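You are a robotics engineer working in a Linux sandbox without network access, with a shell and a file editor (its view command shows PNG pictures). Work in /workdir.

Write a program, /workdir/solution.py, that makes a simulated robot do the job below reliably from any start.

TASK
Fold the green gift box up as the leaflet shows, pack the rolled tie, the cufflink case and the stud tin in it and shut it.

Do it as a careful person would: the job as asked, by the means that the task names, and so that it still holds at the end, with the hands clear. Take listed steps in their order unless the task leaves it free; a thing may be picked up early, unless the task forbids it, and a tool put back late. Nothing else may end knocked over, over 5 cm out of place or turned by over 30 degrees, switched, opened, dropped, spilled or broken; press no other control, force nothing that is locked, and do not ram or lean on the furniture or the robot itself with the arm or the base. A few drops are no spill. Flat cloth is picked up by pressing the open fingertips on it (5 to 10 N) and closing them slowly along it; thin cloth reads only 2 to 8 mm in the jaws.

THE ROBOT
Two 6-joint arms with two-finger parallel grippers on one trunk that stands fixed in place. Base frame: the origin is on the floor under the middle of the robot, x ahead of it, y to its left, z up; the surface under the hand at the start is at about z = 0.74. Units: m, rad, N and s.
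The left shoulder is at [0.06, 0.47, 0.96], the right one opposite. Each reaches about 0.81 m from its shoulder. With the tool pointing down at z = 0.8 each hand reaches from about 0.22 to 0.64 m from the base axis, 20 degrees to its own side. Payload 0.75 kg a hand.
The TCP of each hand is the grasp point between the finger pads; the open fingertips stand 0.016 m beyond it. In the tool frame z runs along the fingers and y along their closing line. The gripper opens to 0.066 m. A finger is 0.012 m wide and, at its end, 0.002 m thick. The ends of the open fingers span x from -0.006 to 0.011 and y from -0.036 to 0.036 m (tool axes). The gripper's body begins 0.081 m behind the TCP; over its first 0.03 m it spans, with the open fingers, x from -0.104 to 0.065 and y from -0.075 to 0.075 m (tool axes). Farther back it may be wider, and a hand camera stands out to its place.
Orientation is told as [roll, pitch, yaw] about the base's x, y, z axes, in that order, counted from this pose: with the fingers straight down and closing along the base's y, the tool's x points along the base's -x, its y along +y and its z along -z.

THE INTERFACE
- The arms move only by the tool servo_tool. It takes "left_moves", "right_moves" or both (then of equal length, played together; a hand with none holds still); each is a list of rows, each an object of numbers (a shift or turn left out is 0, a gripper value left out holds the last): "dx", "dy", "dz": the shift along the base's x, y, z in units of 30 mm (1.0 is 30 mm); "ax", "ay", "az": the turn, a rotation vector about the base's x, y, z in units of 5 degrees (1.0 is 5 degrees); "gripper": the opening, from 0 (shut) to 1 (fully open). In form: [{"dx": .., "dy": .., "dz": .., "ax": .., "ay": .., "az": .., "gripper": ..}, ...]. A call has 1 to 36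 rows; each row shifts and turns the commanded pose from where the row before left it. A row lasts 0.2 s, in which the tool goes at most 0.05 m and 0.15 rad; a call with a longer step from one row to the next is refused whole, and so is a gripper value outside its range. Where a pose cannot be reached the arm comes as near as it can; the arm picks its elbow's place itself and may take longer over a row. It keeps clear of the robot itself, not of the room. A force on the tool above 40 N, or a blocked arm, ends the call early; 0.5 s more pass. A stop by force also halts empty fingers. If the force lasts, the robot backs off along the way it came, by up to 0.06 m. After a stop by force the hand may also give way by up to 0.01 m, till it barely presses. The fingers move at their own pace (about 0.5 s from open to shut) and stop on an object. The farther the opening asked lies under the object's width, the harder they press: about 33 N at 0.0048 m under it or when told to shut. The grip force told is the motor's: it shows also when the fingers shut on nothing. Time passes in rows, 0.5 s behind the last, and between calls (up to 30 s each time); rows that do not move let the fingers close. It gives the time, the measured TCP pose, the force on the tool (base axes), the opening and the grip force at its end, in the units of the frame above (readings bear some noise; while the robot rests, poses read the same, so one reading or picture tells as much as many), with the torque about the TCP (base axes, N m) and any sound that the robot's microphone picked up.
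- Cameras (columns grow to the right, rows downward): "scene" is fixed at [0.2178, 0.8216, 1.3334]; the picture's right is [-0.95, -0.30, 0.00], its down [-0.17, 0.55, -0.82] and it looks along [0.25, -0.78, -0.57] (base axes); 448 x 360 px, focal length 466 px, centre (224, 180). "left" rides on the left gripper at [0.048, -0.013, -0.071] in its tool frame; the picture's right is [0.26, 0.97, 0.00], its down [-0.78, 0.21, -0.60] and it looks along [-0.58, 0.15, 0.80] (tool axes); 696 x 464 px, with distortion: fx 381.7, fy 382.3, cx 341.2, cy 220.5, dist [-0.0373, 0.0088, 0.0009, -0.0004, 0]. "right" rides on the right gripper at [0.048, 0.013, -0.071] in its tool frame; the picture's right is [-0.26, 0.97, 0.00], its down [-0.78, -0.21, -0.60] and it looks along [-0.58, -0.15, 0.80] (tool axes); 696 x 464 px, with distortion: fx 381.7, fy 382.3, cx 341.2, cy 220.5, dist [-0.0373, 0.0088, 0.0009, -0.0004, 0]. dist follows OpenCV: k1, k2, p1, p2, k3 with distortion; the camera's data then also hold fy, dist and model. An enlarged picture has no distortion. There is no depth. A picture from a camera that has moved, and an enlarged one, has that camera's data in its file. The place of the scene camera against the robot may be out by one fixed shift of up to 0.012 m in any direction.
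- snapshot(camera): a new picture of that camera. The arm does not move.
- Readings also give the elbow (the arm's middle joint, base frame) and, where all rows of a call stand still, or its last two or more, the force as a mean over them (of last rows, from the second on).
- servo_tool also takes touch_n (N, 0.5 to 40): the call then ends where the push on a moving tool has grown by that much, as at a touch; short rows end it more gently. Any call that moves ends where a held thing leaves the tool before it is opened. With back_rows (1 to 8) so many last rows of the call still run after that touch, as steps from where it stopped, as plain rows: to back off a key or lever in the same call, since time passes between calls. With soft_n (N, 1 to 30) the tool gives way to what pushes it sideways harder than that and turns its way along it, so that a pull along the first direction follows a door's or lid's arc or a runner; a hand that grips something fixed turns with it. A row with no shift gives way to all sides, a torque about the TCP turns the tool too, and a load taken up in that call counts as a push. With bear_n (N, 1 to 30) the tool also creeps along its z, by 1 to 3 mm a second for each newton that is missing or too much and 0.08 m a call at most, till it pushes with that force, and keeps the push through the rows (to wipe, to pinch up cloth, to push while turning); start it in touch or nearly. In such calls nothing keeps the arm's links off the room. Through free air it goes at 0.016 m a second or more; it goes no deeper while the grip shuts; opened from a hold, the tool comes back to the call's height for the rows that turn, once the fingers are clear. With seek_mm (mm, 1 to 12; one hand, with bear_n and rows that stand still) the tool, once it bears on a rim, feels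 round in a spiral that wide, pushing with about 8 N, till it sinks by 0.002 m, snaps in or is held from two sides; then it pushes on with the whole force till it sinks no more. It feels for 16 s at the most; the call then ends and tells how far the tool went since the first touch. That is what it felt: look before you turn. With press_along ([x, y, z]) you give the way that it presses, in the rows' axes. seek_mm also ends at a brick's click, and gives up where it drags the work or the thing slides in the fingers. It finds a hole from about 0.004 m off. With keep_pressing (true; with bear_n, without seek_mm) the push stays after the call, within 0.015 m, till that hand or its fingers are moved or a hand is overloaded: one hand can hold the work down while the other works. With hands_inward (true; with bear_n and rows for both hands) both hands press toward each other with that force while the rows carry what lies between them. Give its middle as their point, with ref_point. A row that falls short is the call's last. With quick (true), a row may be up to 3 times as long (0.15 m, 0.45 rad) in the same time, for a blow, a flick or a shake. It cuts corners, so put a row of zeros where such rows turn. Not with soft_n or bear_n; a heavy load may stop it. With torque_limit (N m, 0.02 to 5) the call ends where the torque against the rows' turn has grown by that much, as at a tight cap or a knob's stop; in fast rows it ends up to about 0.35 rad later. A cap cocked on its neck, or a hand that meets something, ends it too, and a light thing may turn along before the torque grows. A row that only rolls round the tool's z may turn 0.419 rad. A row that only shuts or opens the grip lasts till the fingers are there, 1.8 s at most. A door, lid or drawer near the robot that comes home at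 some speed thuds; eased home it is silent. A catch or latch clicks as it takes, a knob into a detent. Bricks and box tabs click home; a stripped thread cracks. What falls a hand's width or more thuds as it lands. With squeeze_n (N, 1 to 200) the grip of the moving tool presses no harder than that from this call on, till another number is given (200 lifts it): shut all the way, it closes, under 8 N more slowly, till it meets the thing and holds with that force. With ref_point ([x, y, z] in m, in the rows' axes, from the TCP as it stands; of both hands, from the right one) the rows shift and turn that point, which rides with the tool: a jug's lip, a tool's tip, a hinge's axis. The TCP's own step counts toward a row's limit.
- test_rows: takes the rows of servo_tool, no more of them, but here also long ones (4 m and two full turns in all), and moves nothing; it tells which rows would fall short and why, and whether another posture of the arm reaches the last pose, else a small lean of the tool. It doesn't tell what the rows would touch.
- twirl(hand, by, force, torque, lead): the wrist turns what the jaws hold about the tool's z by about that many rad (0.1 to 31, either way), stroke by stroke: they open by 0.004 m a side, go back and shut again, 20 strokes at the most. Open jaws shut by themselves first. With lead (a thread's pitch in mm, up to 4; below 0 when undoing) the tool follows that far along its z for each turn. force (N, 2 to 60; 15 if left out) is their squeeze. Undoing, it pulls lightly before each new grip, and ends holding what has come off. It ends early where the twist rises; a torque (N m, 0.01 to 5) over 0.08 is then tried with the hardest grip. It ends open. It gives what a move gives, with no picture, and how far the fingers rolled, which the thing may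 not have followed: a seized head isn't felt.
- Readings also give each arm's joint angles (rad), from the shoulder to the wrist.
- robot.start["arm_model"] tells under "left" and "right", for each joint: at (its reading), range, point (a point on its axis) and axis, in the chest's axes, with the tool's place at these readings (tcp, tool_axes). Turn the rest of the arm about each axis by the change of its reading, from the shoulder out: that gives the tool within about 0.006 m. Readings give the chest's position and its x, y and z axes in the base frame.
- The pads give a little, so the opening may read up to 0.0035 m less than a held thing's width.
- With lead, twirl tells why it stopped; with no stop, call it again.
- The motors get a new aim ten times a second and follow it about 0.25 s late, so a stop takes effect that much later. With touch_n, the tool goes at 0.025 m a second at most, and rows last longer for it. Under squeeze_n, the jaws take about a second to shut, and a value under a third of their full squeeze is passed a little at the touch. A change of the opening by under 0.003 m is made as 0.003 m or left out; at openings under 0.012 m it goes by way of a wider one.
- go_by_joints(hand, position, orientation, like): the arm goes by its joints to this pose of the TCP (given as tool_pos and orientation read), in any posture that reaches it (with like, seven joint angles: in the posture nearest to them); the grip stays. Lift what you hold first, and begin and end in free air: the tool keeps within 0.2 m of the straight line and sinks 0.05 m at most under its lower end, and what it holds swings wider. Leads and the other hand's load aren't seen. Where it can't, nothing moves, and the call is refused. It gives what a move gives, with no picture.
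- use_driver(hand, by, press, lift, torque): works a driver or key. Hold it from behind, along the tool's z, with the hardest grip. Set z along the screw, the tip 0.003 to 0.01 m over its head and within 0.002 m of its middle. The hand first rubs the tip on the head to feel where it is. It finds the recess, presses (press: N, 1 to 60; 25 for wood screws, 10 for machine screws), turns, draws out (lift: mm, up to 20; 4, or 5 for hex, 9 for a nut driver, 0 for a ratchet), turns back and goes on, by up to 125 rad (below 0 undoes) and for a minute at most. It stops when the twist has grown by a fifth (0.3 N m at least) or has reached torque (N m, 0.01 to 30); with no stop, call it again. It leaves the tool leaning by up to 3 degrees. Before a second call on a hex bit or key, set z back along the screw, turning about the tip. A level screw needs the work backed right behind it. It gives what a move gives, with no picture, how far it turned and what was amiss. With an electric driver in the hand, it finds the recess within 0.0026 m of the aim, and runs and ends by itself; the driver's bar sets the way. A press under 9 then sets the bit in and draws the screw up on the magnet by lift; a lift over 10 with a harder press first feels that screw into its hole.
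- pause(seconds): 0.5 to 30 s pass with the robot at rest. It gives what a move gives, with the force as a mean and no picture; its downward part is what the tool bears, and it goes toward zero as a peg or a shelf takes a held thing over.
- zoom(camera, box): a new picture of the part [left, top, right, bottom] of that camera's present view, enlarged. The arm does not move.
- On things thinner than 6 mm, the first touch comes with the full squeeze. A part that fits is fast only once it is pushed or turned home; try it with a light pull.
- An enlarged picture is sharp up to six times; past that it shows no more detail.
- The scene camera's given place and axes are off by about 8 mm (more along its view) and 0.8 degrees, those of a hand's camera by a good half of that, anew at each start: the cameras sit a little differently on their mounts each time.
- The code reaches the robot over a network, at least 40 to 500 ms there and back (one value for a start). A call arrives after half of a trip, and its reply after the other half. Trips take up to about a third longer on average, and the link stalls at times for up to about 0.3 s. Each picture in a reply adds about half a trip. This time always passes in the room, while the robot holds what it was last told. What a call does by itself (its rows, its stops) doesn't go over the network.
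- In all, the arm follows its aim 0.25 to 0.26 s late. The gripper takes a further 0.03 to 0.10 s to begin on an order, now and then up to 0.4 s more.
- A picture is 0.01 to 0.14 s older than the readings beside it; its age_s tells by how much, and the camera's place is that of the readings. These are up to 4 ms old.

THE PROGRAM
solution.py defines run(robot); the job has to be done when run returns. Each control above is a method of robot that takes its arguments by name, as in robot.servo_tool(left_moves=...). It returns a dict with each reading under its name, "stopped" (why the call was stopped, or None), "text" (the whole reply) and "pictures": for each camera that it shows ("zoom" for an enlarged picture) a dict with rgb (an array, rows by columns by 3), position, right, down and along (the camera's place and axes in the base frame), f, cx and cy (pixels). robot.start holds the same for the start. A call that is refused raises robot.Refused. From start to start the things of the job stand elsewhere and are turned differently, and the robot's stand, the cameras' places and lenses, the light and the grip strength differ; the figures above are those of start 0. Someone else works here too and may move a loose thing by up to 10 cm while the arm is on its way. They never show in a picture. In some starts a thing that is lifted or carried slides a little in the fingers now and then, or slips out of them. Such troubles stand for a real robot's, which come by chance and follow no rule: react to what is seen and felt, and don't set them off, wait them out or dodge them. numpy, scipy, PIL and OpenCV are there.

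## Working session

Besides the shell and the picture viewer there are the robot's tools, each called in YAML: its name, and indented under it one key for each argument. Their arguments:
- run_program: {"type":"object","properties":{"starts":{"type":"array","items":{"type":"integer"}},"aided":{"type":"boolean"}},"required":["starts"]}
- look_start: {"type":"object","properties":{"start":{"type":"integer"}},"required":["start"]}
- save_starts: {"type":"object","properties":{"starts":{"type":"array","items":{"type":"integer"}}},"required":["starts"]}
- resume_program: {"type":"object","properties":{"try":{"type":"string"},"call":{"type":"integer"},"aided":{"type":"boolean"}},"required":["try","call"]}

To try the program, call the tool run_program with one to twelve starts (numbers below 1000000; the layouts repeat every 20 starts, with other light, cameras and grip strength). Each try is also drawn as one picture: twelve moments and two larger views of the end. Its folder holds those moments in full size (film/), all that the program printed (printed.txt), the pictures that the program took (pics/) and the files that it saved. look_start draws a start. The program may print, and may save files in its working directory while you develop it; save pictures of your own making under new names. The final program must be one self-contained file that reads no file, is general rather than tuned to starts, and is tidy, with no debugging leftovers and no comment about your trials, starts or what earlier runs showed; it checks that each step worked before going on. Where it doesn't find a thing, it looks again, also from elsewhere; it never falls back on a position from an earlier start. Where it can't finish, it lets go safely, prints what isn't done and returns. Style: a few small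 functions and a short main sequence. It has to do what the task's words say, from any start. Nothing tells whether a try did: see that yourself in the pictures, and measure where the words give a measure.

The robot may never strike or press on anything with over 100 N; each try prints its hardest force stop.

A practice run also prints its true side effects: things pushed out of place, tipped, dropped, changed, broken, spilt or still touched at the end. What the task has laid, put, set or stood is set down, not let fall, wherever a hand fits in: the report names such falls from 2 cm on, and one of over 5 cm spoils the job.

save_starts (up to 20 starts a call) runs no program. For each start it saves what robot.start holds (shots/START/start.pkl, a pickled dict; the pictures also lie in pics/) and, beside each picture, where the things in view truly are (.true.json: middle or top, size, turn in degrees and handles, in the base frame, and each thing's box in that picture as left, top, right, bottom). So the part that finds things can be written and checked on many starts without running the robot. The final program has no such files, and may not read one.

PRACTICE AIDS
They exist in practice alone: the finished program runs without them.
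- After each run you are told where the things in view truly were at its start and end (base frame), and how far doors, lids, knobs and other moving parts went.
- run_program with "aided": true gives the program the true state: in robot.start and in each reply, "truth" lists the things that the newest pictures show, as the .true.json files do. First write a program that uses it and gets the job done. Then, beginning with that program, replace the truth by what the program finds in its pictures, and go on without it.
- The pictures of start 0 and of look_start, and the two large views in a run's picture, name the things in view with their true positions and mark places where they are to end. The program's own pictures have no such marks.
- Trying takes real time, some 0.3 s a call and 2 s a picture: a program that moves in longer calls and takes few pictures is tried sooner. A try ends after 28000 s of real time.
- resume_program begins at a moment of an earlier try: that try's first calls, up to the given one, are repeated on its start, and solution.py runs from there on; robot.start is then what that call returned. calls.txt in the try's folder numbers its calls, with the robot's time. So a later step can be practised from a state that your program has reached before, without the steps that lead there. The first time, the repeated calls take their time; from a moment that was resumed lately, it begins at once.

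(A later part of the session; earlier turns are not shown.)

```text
truly, at the start (base frame, m): green gift box middle [0.305, 0.193, 0.741], turned 1.0 degrees; rolled tie middle [0.569, -0.054, 0.757], turned -89.0 degrees; green gift box inside top [0.305, 0.195, 0.743], turned 1.0 degrees; cufflink case middle [0.326, -0.167, 0.753], turned 67.0 degrees; stud tin middle [0.325, -0.07, 0.751], turned 80.0 degrees; green gift box inner wall middle [0.307, 0.033, 0.741], turned to 0.0 degrees (shut 90.0, open 0.0); green gift box wall top middle [0.307, 0.06, 0.741], turned to -0.0 degrees (shut 90.0, open 0.0); green gift box right side middle [0.421, 0.194, 0.741], turned to 0.0 degrees (shut 90.0, open 0.0); green gift box back wall middle [0.304, 0.299, 0.741], turned to -0.0 degrees (shut 90.0, open 0.0); green gift box front wall middle [0.306, 0.087, 0.741], turned to -0.0 degrees (shut 90.0, open 0.0); green gift box right back ear middle [0.419, 0.3, 0.741], turned to 0.0 degrees (shut 90.0, open 0.0); green gift box right front ear middle [0.422, 0.087, 0.741], turned to -0.0 degrees (shut 90.0, open 0.0); box leaflet middle [0.602, 0.266, 0.873], turned -87.0 degrees; green gift box left side middle [0.189, 0.192, 0.741], turned to 0.0 degrees (shut 90.0, open 0.0); green gift box left front ear middle [0.191, 0.084, 0.741], turned to -0.0 degrees (shut 90.0, open 0.0); green gift box left back ear middle [0.188, 0.297, 0.741], turned to 0.0 degrees (shut 90.0, open 0.0)
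truly, at the end (base frame, m): green gift box middle [0.35, -0.025, 0.741], turned 0.0 degrees; green gift box inside top [0.35, -0.024, 0.743], turned 0.0 degrees; green gift box wall top middle [0.35, -0.104, 0.79], turned to 90.4 degrees (shut 90.0, open 0.0); green gift box front wall middle [0.35, -0.107, 0.766], turned to 89.4 degrees (shut 90.0, open 0.0); green gift box inner wall middle [0.35, -0.1, 0.766], turned to 88.8 degrees (shut 90.0, open 0.0); green gift box lid middle [0.35, -0.019, 0.787], turned to 93.6 degrees (shut 90.0, open 0.0); green gift box lid flap middle [0.35, -0.096, 0.765], turned to 86.2 degrees (shut 90.0, open 0.0); green gift box left lid wing middle [0.264, -0.021, 0.769], turned to 92.0 degrees (shut 90.0, open 0.0); green gift box left side middle [0.258, -0.026, 0.766], turned to 89.4 degrees (shut 90.0, open 0.0); green gift box left back ear middle [0.285, 0.053, 0.766], turned to 90.2 degrees (shut 90.0, open 0.0); green gift box right side middle [0.442, -0.025, 0.766], turned to 89.4 degrees (shut 90.0, open 0.0); box leaflet middle [0.604, 0.266, 0.873], turned -86.0 degrees; green gift box back wall middle [0.35, 0.057, 0.766], turned to 88.1 degrees (shut 90.0, open 0.0)
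truly, parts that move: green gift box inner wall turns from 90 (shut) to 0 (open) degrees: 0 at the start, -0.3 to 109.2 on the way, 88.8 at the end; green gift box wall top turns from 90 (shut) to 0 (open) degrees: -0 at the start, -0.2 to 90.4 on the way, 90.4 at the end; green gift box right side turns from 90 (shut) to 0 (open) degrees: 0 at the start, 0 to 151 on the way, 89.4 at the end; green gift box back wall turns from 90 (shut) to 0 (open) degrees: -0 at the start, -2.6 to 90.6 on the way, 88.1 at the end; green gift box front wall turns from 90 (shut) to 0 (open) degrees: -0 at the start, -0.6 to 90.7 on the way, 89.4 at the end; green gift box right back ear turns from 90 (shut) to 0 (open) degrees: 0 at the start, -41.3 to 172 on the way, 90.2 at the end; green gift box right front ear turns from 90 (shut) to 0 (open) degrees: -0 at the start, -41.4 to 150 on the way, 89.6 at the end; green gift box left side turns from 90 (shut) to 0 (open) degrees: 0 at the start, 0 to 152.6 on the way, 89.4 at the end
pack the rolled tie: the jaws missed the rolled tie
```

```bash
cd /workdir; cat dev/ends.py; python3 dev/ends.py 091; for s in 112 113 114 115 116 117 118 119 120 121 122 123; do echo "== $s"; cat runs/091_start$s/printed.txt; done; ls runs/091_start112 | head; cmp solution.py dev/final_091.py && echo same
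```

```text
"""ends.py NNN: per start, the last close picture of the open box and the last look"""
import sys,glob,re
from PIL import Image, ImageDraw
ds=sorted(glob.glob(f'/workdir/runs/{sys.argv[1]}_start*')); W,H=348,232; cols=4
im=Image.new('RGB',(W*cols,H*((len(ds)*2+cols-1)//cols)))
for i,d in enumerate(ds):
    ps=sorted(glob.glob(d+'/pics/*.png'),key=lambda p:int(re.findall(r'(\d+)_',p.split('/')[-1])[0]))
    sides=[p.split('_')[-1][0] for p in ps]
    k=max([j for j in range(1,len(ps)-1) if sides[j]=='r' and sides[j-1]=='r'])
    for j,p in enumerate((ps[k],ps[-1])):
        t=Image.open(p).resize((W,H)); ImageDraw.Draw(t).text((4,4),d[-3:]+' '+p.split('/')[-1],fill='yellow'); n=2*i+j; im.paste(t,(n%cols*W,n//cols*H))
im.save('/tmp/ends.png')
== 112
loosen the side+ crease: stopped in row 11 (right hand): the force on the tool passed its limit at 40 N (the readings are from after the stop); the commanded pose is now the measured one
loosen the side+ crease: stopped in row 2 (right hand): the force on the tool passed its limit at 40 N (the readings are from after the stop); the commanded pose is now the measured one
== 113
set the stud tin aside: stopped in row 11 (right hand): the held thing left the tool; the commanded pose is now the measured one
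pack the rolled tie: the jaws missed the rolled tie
== 114
loosen the side+ crease: stopped in row 14 (right hand): the force on the tool passed its limit at 40 N (the readings are from after the stop); the commanded pose is now the measured one
== 115
== 116
== 117
loosen the front crease: stopped in row 11 (left hand): the held thing left the tool; the commanded pose is now the measured one
== 118
loosen the side+ crease: stopped in row 12 (right hand): the force on the tool passed its limit at 40 N (the readings are from after the stop); the commanded pose is now the measured one
== 119
== 120
loosen the back crease: stopped in row 11 (right hand): the held thing left the tool; the commanded pose is now the measured one
pack the stud tin: the jaws missed the stud tin
== 121
loosen the side+ crease: stopped in row 11 (right hand): the force on the tool passed its limit at 40 N (the readings are from after the stop); the commanded pose is now the measured one
loosen the side+ crease: stopped in row 14 (right hand): the force on the tool passed its limit at 40 N (the readings are from after the stop); the commanded pose is now the measured one
== 122
== 123
pack the rolled tie: the jaws missed the rolled tie
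calls.txt
film
film.png
pics
printed.txt
solution.py
same
```

View /tmp/ends.png

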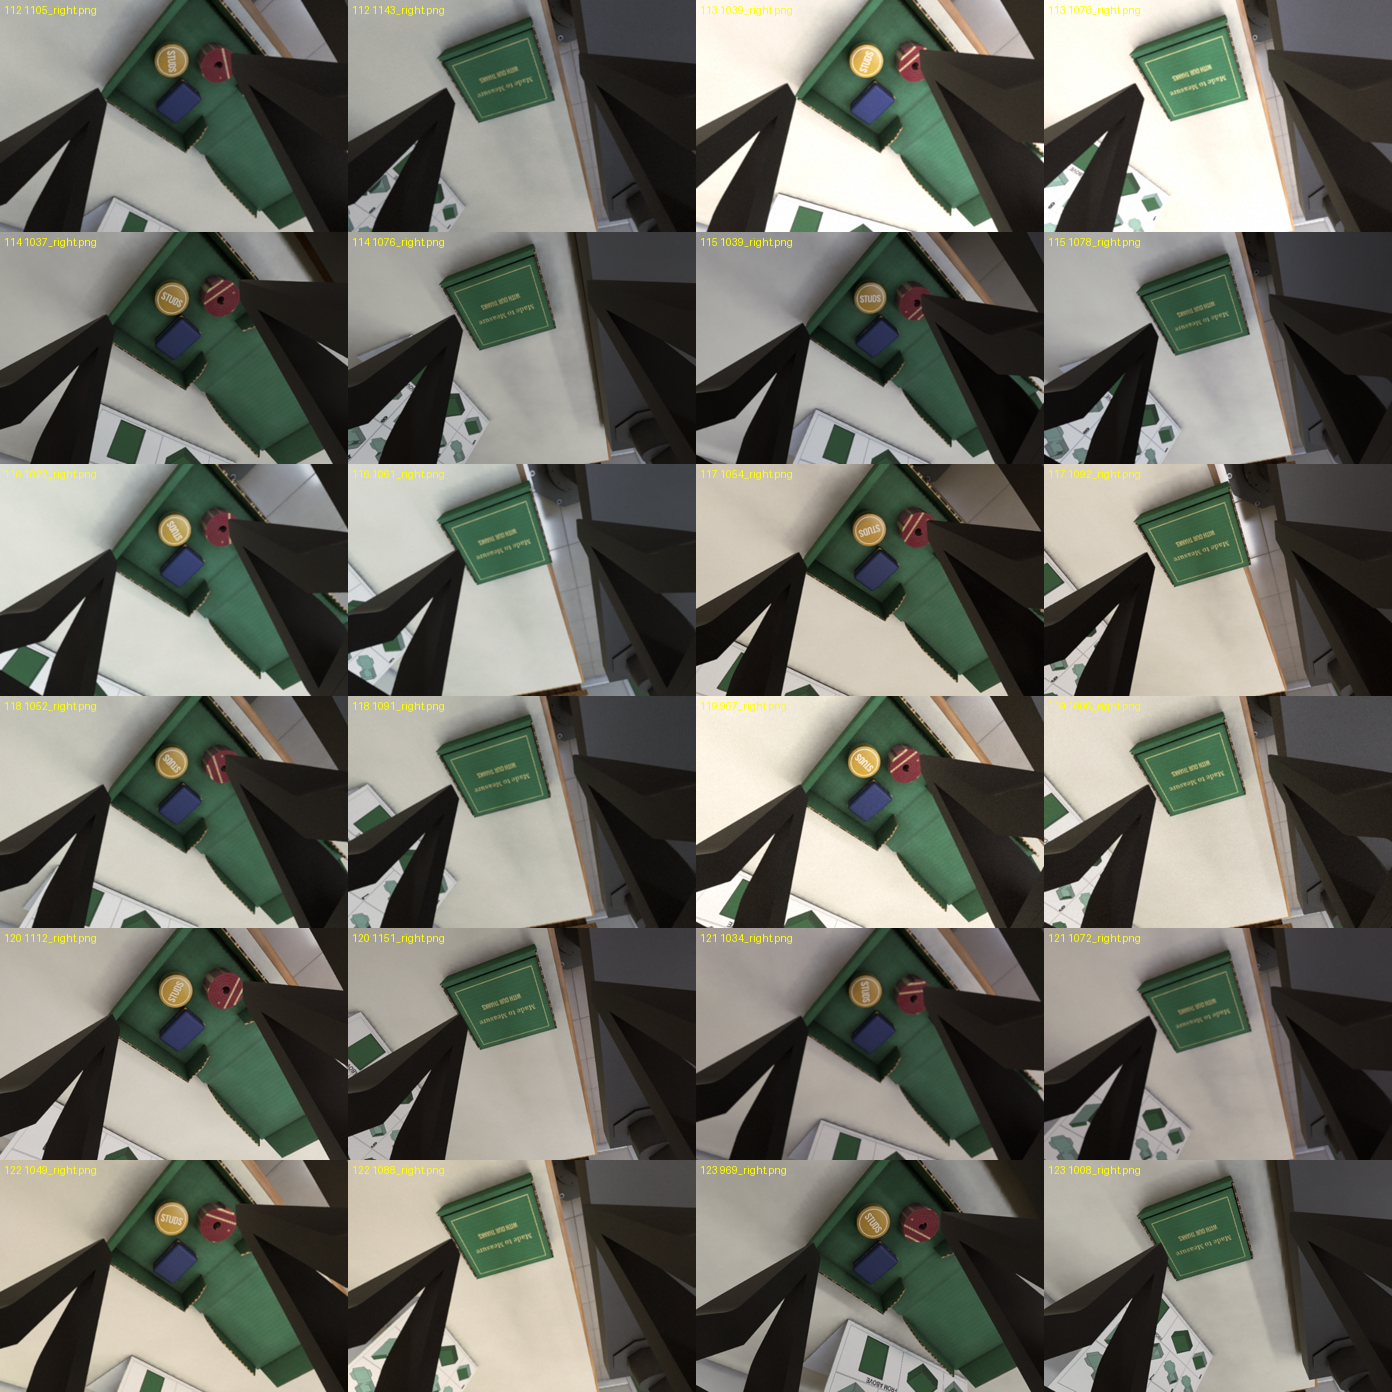

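```bash
cd /workdir; for s in 112 114 118 121; do echo "== $s"; grep -n -i -B3 -A2 "force" runs/091_start$s/calls.txt | cut -c1-260 | head -30; done; head -5 runs/091_start112/calls.txt | cut -c1-300; grep -n -i -E "open\(|pickle|truth|trial|start [0-9]|debug|imwrite|\.save" solution.py
```

```text
== 112
== 114
== 118
== 121
1 7.4 s servo_tool
2 10.8 s servo_tool
3 11.6 s servo_tool
4 11.7 s snapshot
5 17.4 s servo_tool
```

View /workdir/runs/091_start113/film.png

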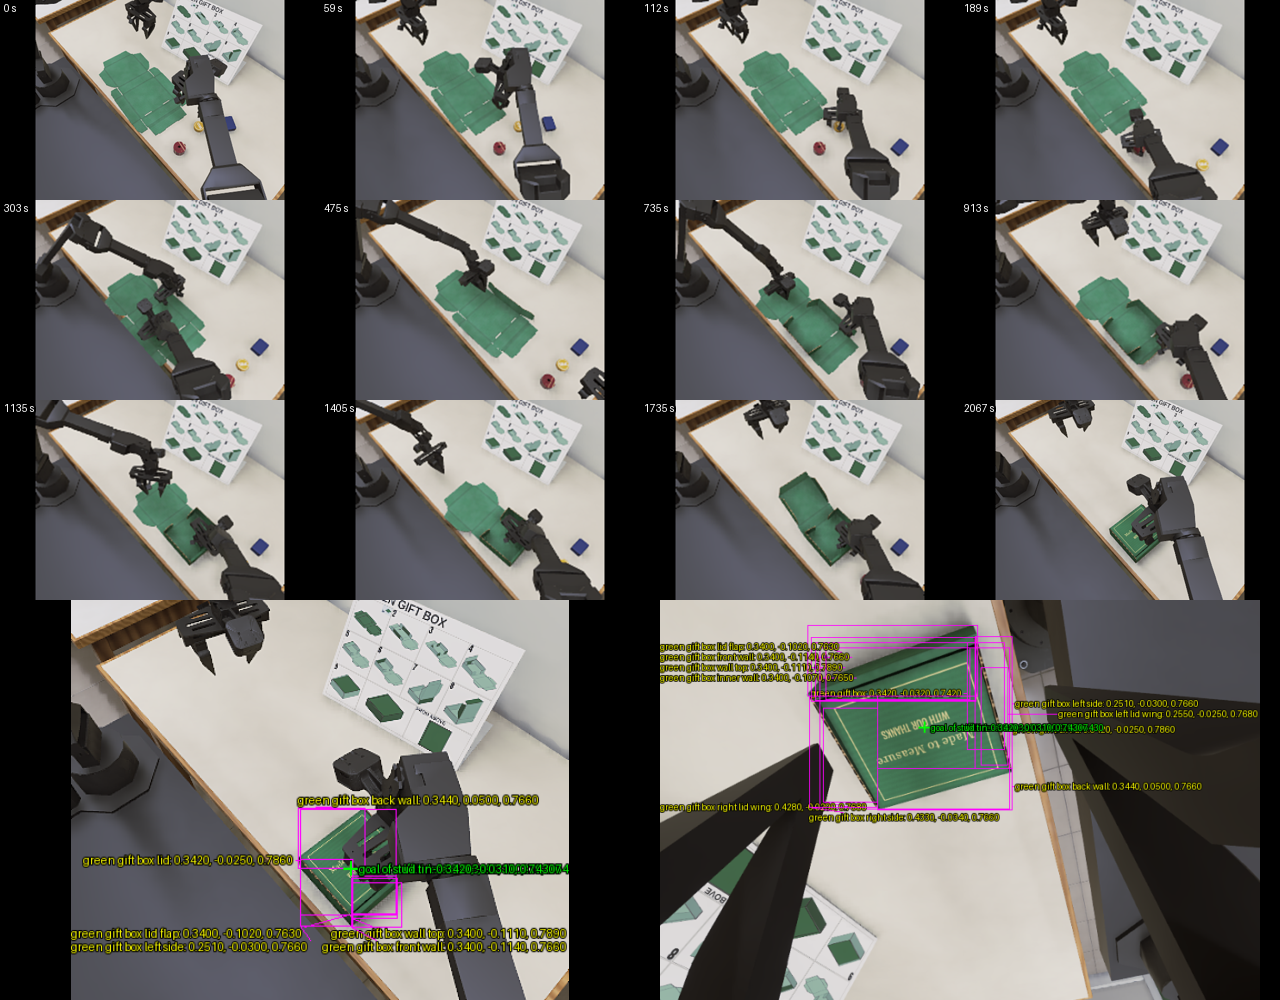

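```bash
cd /workdir; cat dev/src/h_creases.py; cat dev/src/f_job.py
```

```text
# ---------------------------------------------------------------- placing the box and bending its creases

def backward(angle):
    """The direction of the back wall or of the lid when it has been turned up by an angle."""
    return UP * sin(angle) + Y * cos(angle)


def pin(job, arm, u, v, z=6, lean=25, closing=X, force=23):
    """Holds the card down with the shut fingertips, the hand leaning to its own side; a raised lid is taken down with them."""
    R, raised = hand(closing * arm.sign, Y * arm.sign, lean), max(0, v - 81.5) * (backward(job.box['back']) - Y)
    job.approach(arm, tips(R, raised + (u, v, z + 8), 0))
    job.land(arm, tips(R, (u, v, z), 0), force, squeeze_n=10)
    job.ease(arm)


def level(job):
    """Presses the floor back on the table: with its back wall up, the box tips when its lid is held down."""
    if job.box['back'] > 15:
        job.rise(job.left)
        job.stand_aside(job.right)
        pin(job, job.left, 0, 45, z=3, lean=15, force=8)


def offset(job, place, u, v):
    """How far a point of the box has to go, in the box's frame, for the box to lie at place."""
    return job.box.axes.T @ ([*place[:2], TABLE] + about(UP, place[2]) @ (u, v, 0) - job.box.at(u, v, 0))


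def drags(job, place):
    """Ways to draw the blank nearer to a place, the most useful first; drawn by an end, it swivels like a trailer."""
    box, ends, options = job.box, np.array([230, -130]), []
    across, along, _ = np.array([offset(job, place, 0, v) for v in ends]).T
    for v in [230, 20 if max(box['back ear-'], box['back ear+']) > 20 else 55] + [-130] * int(box['front'] < 5):
        swivel = 0.7 * (v - 65) / ((v - 65) ** 2 + 167 ** 2)
        gain = 1 + swivel * (ends - v)
        shift = np.array([gain @ across / (gain @ gain), along.mean(), 0])
        options.append((np.linalg.norm(across - gain * shift[0]), v, shift, turn(-UP * swivel * shift[0])))
    for _, v, shift, trailing in sorted(options, key=lambda option: option[0]):
        spot = np.array([np.clip(290 - box.at(0, v, 0)[0], 0, 75), v, 4.5])
        for lean in 15, 28:
            for arm in sorted(job.arms, key=lambda arm: -arm.sign * box.at(*spot + shift / 2)[1]):
                R = hand(X * arm.sign, Y * arm.sign, lean)
                path = tips(R, spot, OPEN), tips(trailing @ R, spot + 1.06 * shift - 4.5 * unit(shift), OPEN)
                if all(arm.reaches(job.in_base(waypoint)) for waypoint in path):
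                    yield arm, path, spot, shift, trailing


def drag(job, place):
    """Presses the open fingertips on the blank and draws it along."""
    for arm, (start, end), spot, shift, trailing in drags(job, place):
        job.approach(arm, (start[0], start[1] + UP * 8, OPEN))
        touching, push = job.land(arm, start, 18, most=24)
        job.work(arm, touching, (end[0], end[1] + touching[1] - start[1], OPEN), push=push - unit(shift) * push[2] * 2 / 3)
        job.box.state[POSE] = *job.box.at(*spot + shift - trailing @ spot)[:2], bearing(X, job.box.axes @ trailing @ X)
        return job.look()
    raise Trouble('the box is out of reach')


def slide(job, place):
    """Takes the box by its finished front wall and slides it to place."""
    arm, B = job.right, about(UP, place[2])
    job.approach(arm, tips(hand(Y), (0, -77.5, 34), 30))
    job.clasp(arm, 0, squeeze_n=10)
    job.follow(arm, [tips(B @ hand(Y), [*place[:2], TABLE] + B @ (0, -77.5, 34), 0)], pace=10)
    job.clasp(arm, 30, squeeze_n=30)
    job.box.state[POSE] = place
    job.look()


def bring(job, place, slack=1):
    """Brings the box to the place (x, y, yaw) where the hands have room for the next step."""
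    def there():
        u, v, _ = offset(job, place, 0, 0)
        return abs(u) < 6 * slack and abs(v) < 12 * slack and abs(place[2] - job.box.state[POSE][2]) < 3 * slack
    job.persist('bring the box into place', there, lambda: (slide if 'front' in job.box.fixed else drag)(job, place), tries=12)


def nick(job):
    """Starts the first side wall: one fingertip presses the floor, the other pinches the wall's edge and rolls up."""
    arm, bear = job.left, -UP * 14 - X * 15

    def pose(roll, span, beyond, grip, lift=0):
        inner_tip = 139.5 + beyond - span, 57, max(3, -span * sin(roll)) + lift
        return *tips(hand(-X, X, -roll), inner_tip, span, 1)[:2], grip

    job.expect({'side+': 8})
    job.approach(arm, pose(-5, OPEN, 6, OPEN, lift=8))
    pin(job, job.right, -55, 36, lean=34)
    job.work(arm, pose(-5, OPEN, 6, OPEN), pace=3, push=-UP * 8, finger=-1)
    job.work(arm, pose(-5, OPEN, -1, OPEN), pace=2, push=-UP * 8 - X * 10, finger=-1)
    arm.grip = 0
    job.work(arm, pose(0, 64, -2, 0), pace=1.2, push=bear, finger=1, squeeze_n=6)
    span = arm.width
    job.work(arm, pose(0, span, -2, 0), pace=30, push=bear, finger=1, squeeze_n=17)
    job.work(arm, pose(24, span, -3, 0), pace=3, push=bear, finger=1)
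    job.work(arm, pose(6, span, 0, 0), pace=6, push=-UP * 8, finger=1, squeeze_n=5)
    job.work(arm, pose(6, span, 0, OPEN), pace=40)
    job.work(arm, pose(6, span, 2, OPEN, lift=30), pace=10)
    job.look()
    if job.box['side+'] > 3.5:
        job.loose.add('side+')


Lever = namedtuple('Lever', 'holder pin_at pin_lean grip_at grip_lean most')
LEVERS = {'side-': Lever('right', (-101, -35), 25, (91.5, 48), 5, 33),
          'front': Lever('right', (-8, -90), 32, (91.5, 20), 33, 33),
          'back': Lever('left', (6, 91), 35, (-91.5, -40), 30, 42),
          'wing+': Lever('left', (96, 195), 25, (-91.5, 48), 10, 33),
          'wing-': Lever('left', (-96, 195), 25, (91.5, 48), 15, 33),
          'flap': Lever('left', (-20, 292), 25, (-91.5, 48), 32, 35)}


def crease_line(name):
    """A point of a panel's crease, and the way out from it along the flat panel."""
    return [np.array([*each, 0]) for each in PANELS[name][1:3]]


def lever(job, name):
    """Starts a flat panel: one hand holds it down beside its crease, the other tilts the box up by a side wall."""
    (hinge, out), (side, pin_at, pin_lean, grip_at, grip_lean, most) = crease_line(name), LEVERS[name]
    holder, axis = getattr(job, side), np.cross(UP, out)
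    arm = job.other(holder)

    def tilted(angle, opening=0):
        wall = about(axis, 0.6 * angle if name == 'side-' else angle)
        point = hinge + about(axis, angle) @ ([*grip_at, 0] - hinge) + wall @ UP * 28
        return tips(wall @ hand(X * arm.sign, Y * arm.sign, grip_lean), point, opening)

    while most > 26 and not arm.reaches(job.in_base(tilted(most))):
        most -= 1
    job.expect({name: most * 0.6 - 9})
    job.approach(arm, tilted(0, 40))
    job.clasp(arm, 0, squeeze_n=20)
    pin(job, holder, *pin_at, lean=pin_lean)
    job.work(arm, *[tilted(angle) for angle in np.linspace(0, most, 5)[1:]], pace=7, push=UP * 3)
    job.work(arm, tilted(most - 11), tilted(most - 22), pace=10)
    if arm.width > 1:
        job.loose.add(name)
    job.rise(holder)
    job.work(arm, tilted(0), tilted(0, 30))
    job.look()


def loosen(job, name, place):
    """Breaks a crease in, so that its panel's edge stands off the table and a finger can take it."""
    def attempt():
        bring(job, place, slack=1.25)
        if name in LEVERS:
            lever(job, name)
        else:
            nick(job)
    job.persist(f'loosen the {name} crease', lambda: name in job.loose or job.box[name] > 8, attempt, tries=8)


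Crease = namedtuple('Crease', 'name worker place width along pin_at pin_lean swept_to rests_at least')
SIDES = [Crease('side+', 'left', (330, 55, 0), 48, 57, (-10, -60), 32, 165, 82, 74),
         Crease('side-', 'right', (389, 50, 6), 48, -57, (20, 58), 32, 158, 82, 74)]
LID_PARTS = [Crease('wing+', 'left', (364, -80, 4), 39.9, 245, (-10, 150), 36, 172, 95, 89),
             Crease('wing-', 'left', (378, -80, -3), 39.9, 247, (12, 146), 36, 172, 95, 89),
             Crease('flap', 'left', (378, -80, -3), 39.4, 0, (0, 142), 38, 105, 56, 48)]


def sweep(job, crease):
    """While the other hand holds the box, one finger's pad takes the panel's edge up and over, past its spring-back."""
    arm, (hinge, out), width = getattr(job, crease.worker), crease_line(crease.name), crease.width
    hinge, closing = hinge + np.abs(np.cross(UP, out)) * crease.along, -X * arm.sign if out[0] else Y
    rest, force, outer = job.box[crease.name] if job.box[crease.name] >= 30 else 8, 9 if width > 45 else 11, out @ closing
    pad = lambda beyond, z: tips(hand(closing, out, 3), hinge + out * beyond + UP * z, OPEN, outer)
    edge, low = width * cos(rest), max(0, width * sin(rest) - 12)
    others = {'back': job.box['back']} if crease in LID_PARTS else {ear: -30 for ear in offspring(crease.name)[1:]}
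    job.expect({crease.name: crease.rests_at, **others})
    pin(job, job.other(arm), *crease.pin_at, lean=crease.pin_lean)
    job.approach(arm, pad(edge + 10, low + 8))
    job.work(arm, pad(edge + 8, low), pace=3)
    job.work(arm, pad(edge, low), pace=3, push=-out * force, finger=outer)
    for a in [a for a in (20, 30, 40, 50, 60, 75, 90, 105, 120, 135, 150) if rest + 5 < a < crease.swept_to - 5] + [crease.swept_to]:
        if a <= 90:
            spot = width * cos(a) + 1.5 * sin(a), width * sin(a) - np.interp(a, [45, 90], [width * sin(rest) - low, 9])
            push = UP * np.interp(a, [30, 60], [3, 0]) - out * force * np.interp(a, [45, 75], [1, 0.6])
        else:
            spot = (width - 9) * cos(a) + 1.5 * sin(a), (width - 9) * sin(a) + 1.5 - 1.5 * cos(a)
            push = (UP * cos(a) - out * sin(a)) * force * np.interp(a, [130, 150], [0.6, 1.4])
        job.work(arm, pad(*spot), pace=4, push=push, finger=outer)
    job.work(arm, pad(width * cos(min(a, 135)) + 3, width * 0.8), pad(-0.3 * width, width + 8), pad(10, width + 15), pace=7)
    job.loose.discard(crease.name)
    level(job)
    job.look()


def bend(job, crease):
    def attempt():
        loosen(job, crease.name, crease.place)
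        bring(job, crease.place, slack=1.25)
        sweep(job, crease)
    job.persist(f'bend the {crease.name} panel', lambda: job.box[crease.name] > crease.least, attempt)
# ---------------------------------------------------------------- moving about and looking

CAMERA = np.array([48, -13, -71])
SIGHTLINE = unit([-0.385, 0.1, 0.95])
CALIBRATION_VIEWS = [(240, 300, 1080, -10), (300, 60, 1080, 40), (440, 70, 1040, -110),
                     (420, 230, 1100, -140), (370, 300, 1000, -90), (270, 170, 1130, -60)]


class Job(Rig):
    def __init__(self, robot):
        super().__init__(robot)
        self.box = Sight(self.arms)
        self.places = {}
        self.loose = set()
        self.outcomes = ()

    def other(self, arm):
        return self.left if arm is self.right else self.right

    def in_base(self, waypoint):
        return self.box.axes @ waypoint[0], self.box.at(*waypoint[1]), waypoint[2]

    def work(self, arm, *path, push=np.zeros(3), **options):
        """As follow, with the waypoints and the push in the box's frame."""
        self.follow(arm, [self.in_base(waypoint) for waypoint in path], push=self.box.axes @ push, **options)

    def land(self, arm, waypoint, force, most=33, finger=0, **options):
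        """Feels for the surface and bears on it with a force, or with less where the arm would read more than most;
        gives the waypoint at which it touches, and the push."""
        R, p, grip = waypoint
        self.work(arm, (R, p - UP * 2, grip), pace=2, push=-UP * 2, finger=finger, **options)
        touching = R, np.r_[p[:2], arm.pose()[1][2] - TABLE], grip
        self.work(arm, touching, push=-UP * force * 0.6, finger=finger)
        push = -UP * np.clip(force * 0.6 + most - arm.force, force * 0.4, force)
        self.work(arm, touching, push=push, finger=finger)
        return touching, push

    def headroom(self):
        return TABLE + max(130, 60 + self.box.rim()[:, 2].max())

    def rise(self, arm):
        """Takes any push off, then lifts the hand clear of the box."""
        R, p = arm.pose()
        if arm.load.any():
            self.play(arm, np.linspace(arm.goal + arm.load, arm.q, 6)[1:], [arm.grip] * 5)
        if p[2] < self.headroom() - 15:
            heights = min(p[2] + 45, self.headroom()), self.headroom()
            self.follow(arm, [(R, arm.near(R, np.r_[p[:2], z]), arm.grip) for z in heights], pace=14)

    def reach(self, arm, R, p, grip):
        """Comes to a pose from above, with the other hand out of the way if it hovers there."""
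        hover = self.other(arm).pose()[1]
        if hover[2] > TABLE + 230 and np.hypot(*(hover - p)[:2]) < 220:
            self.stand_aside(self.other(arm))
        self.rise(arm)
        self.swing(arm, R, np.r_[p[:2], max(self.headroom(), p[2])], grip)
        self.follow(arm, [(R, p, grip)], pace=15)

    def approach(self, arm, waypoint):
        self.reach(arm, *self.in_base(waypoint))

    def stand_aside(self, arm):
        self.rise(arm)
        self.swing(arm, DOWN, np.array([300, 400 * arm.sign, 1020]), arm.grip)

    def aim(self, arm, place, spin, target=None):
        """Takes the hand's camera to a place, with the hand upright or turned so as to have a target in free view."""
        mirror = np.array([1, arm.sign, 1])
        R = about(UP, spin) @ DOWN
        if target is not None:
            now, wanted = R @ (SIGHTLINE * mirror), unit(target - place)
            R = turn(unit(np.cross(now, wanted)) * np.arccos(now @ wanted)) @ R
        self.rise(arm)
        self.swing(arm, R, place - R @ (CAMERA * mirror), OPEN)

    def photo(self, arm):
        self.clasp(arm, arm.grip, rows=1)
        return Photo(self.robot.snapshot(camera=arm.side)['pictures'][arm.side], arm)

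    def watch(self):
        """Takes both hands away, one to either end of the box, and a picture from each."""
        x, y, _ = self.box.at(0, 0, 0)
        for arm in sorted(self.arms, key=lambda arm: arm.load.any()):
            self.rise(arm)
        ahead, aside, spin = (-10, 400, 85) if 'front' in self.box.fixed else (50, 260, 70)
        self.aim(self.left, np.array([np.clip(x, 320, 380) + ahead, np.clip(y + aside, 260, 400), 1130]), -100)
        self.aim(self.right, np.array([np.clip(x, 320, 400) - 88, np.clip(y, -80, 55) - 165, 1130]), spin)
        return [self.photo(arm) for arm in self.arms]

    def expect(self, *outcomes):
        """Notes the crease angles that the coming step is likely to leave."""
        self.outcomes = outcomes

    def interpret(self, photos, spans):
        """Fits the box to the pictures, as the last step may have left it and as it was before; gives the best fit."""
        box, before, guesses = self.box, self.box.state, []
        for outcome in *self.outcomes, {}:
            box.state = before.copy()
            for name, angle in outcome.items():
                box[name] = angle
            box.locate(photos, spans)
            box.fit(photos, (16, 10, 6))
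            for name in [name for name in NAMES if any(name in outcome for outcome in self.outcomes)] * 2:
                box.search(photos, name)
            share = np.mean(box.fit(photos, (8, 5, 3, 3)))
            guesses.append((box.evidence(photos), share, box.state))
        box.state = before
        return max(guesses, key=lambda guess: guess[0])

    def look(self):
        """Measures where the box is and how its creases stand, searching farther round where it does not show well."""
        for _ in range(2):
            photos, guesses = self.watch(), []
            for spans in (0, 0, 0), (120, 120, 24), (260, 260, 60):
                guesses.append(self.interpret(photos, spans))
                if guesses[-1][1] > 0.72:
                    break
            _, share, self.box.state = max(guesses, key=lambda guess: guess[0])
            if share > 0.5:
                self.outcomes = ()
                return share
        raise Trouble('the box was lost from sight')

    def calibrate(self):
        """Measures the errors of the arms and of their cameras on the flat blank, seen from many sides."""
        box, pictures = self.box, self.robot.start['pictures']
        photos = [Photo(pictures[arm.side], arm) for arm in self.arms]
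        box.state[POSE] = 400, 100, 0
        box.locate(photos + [Photo(pictures['scene'])], (200, 260, 60))
        for _ in range(3):
            for arm in self.arms:
                self.stand_aside(self.other(arm))
                shift = (box.at(0, 50, 0)[1] - 50) / 2
                for x, y, z, spin in CALIBRATION_VIEWS:
                    self.aim(arm, np.array([x, y * arm.sign + shift, z]), spin * arm.sign, box.at(0, 50 + 50 * arm.sign, 0))
                    photos.append(self.photo(arm))
            before = box.state, box.doubt
            if min(box.fit(photos, (50, 40, 25, 15, 8, 4, 3, 3), calibrate=True)[-12:]) > 0.5:
                return photos
            (box.state, box.doubt), photos = before, []
            box.locate(self.watch(), (200, 260, 60))
        raise Trouble('the flat box was not found')

    def back_off(self):
        """After a move that went wrong: lets go and takes the hands away, the upper one first."""
        for arm in sorted(self.arms, key=lambda arm: -arm.pose()[1][2]) * 2:
            with suppress(Trouble, self.robot.Refused):
                self.clasp(arm, min(OPEN, arm.width + 16) if arm.width > 1.5 else 0)
                self.stand_aside(arm)

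    def persist(self, what, done, attempt, tries=5):
        """Repeats an attempt, which ends with a look, till the pictures show it done."""
        for _ in range(tries):
            if done():
                return
            try:
                attempt()
            except (Trouble, self.robot.Refused) as trouble:
                print(f'{what}: {trouble}')
                self.back_off()
                self.look()
        if not done():
            raise Trouble(f'could not {what}')
```

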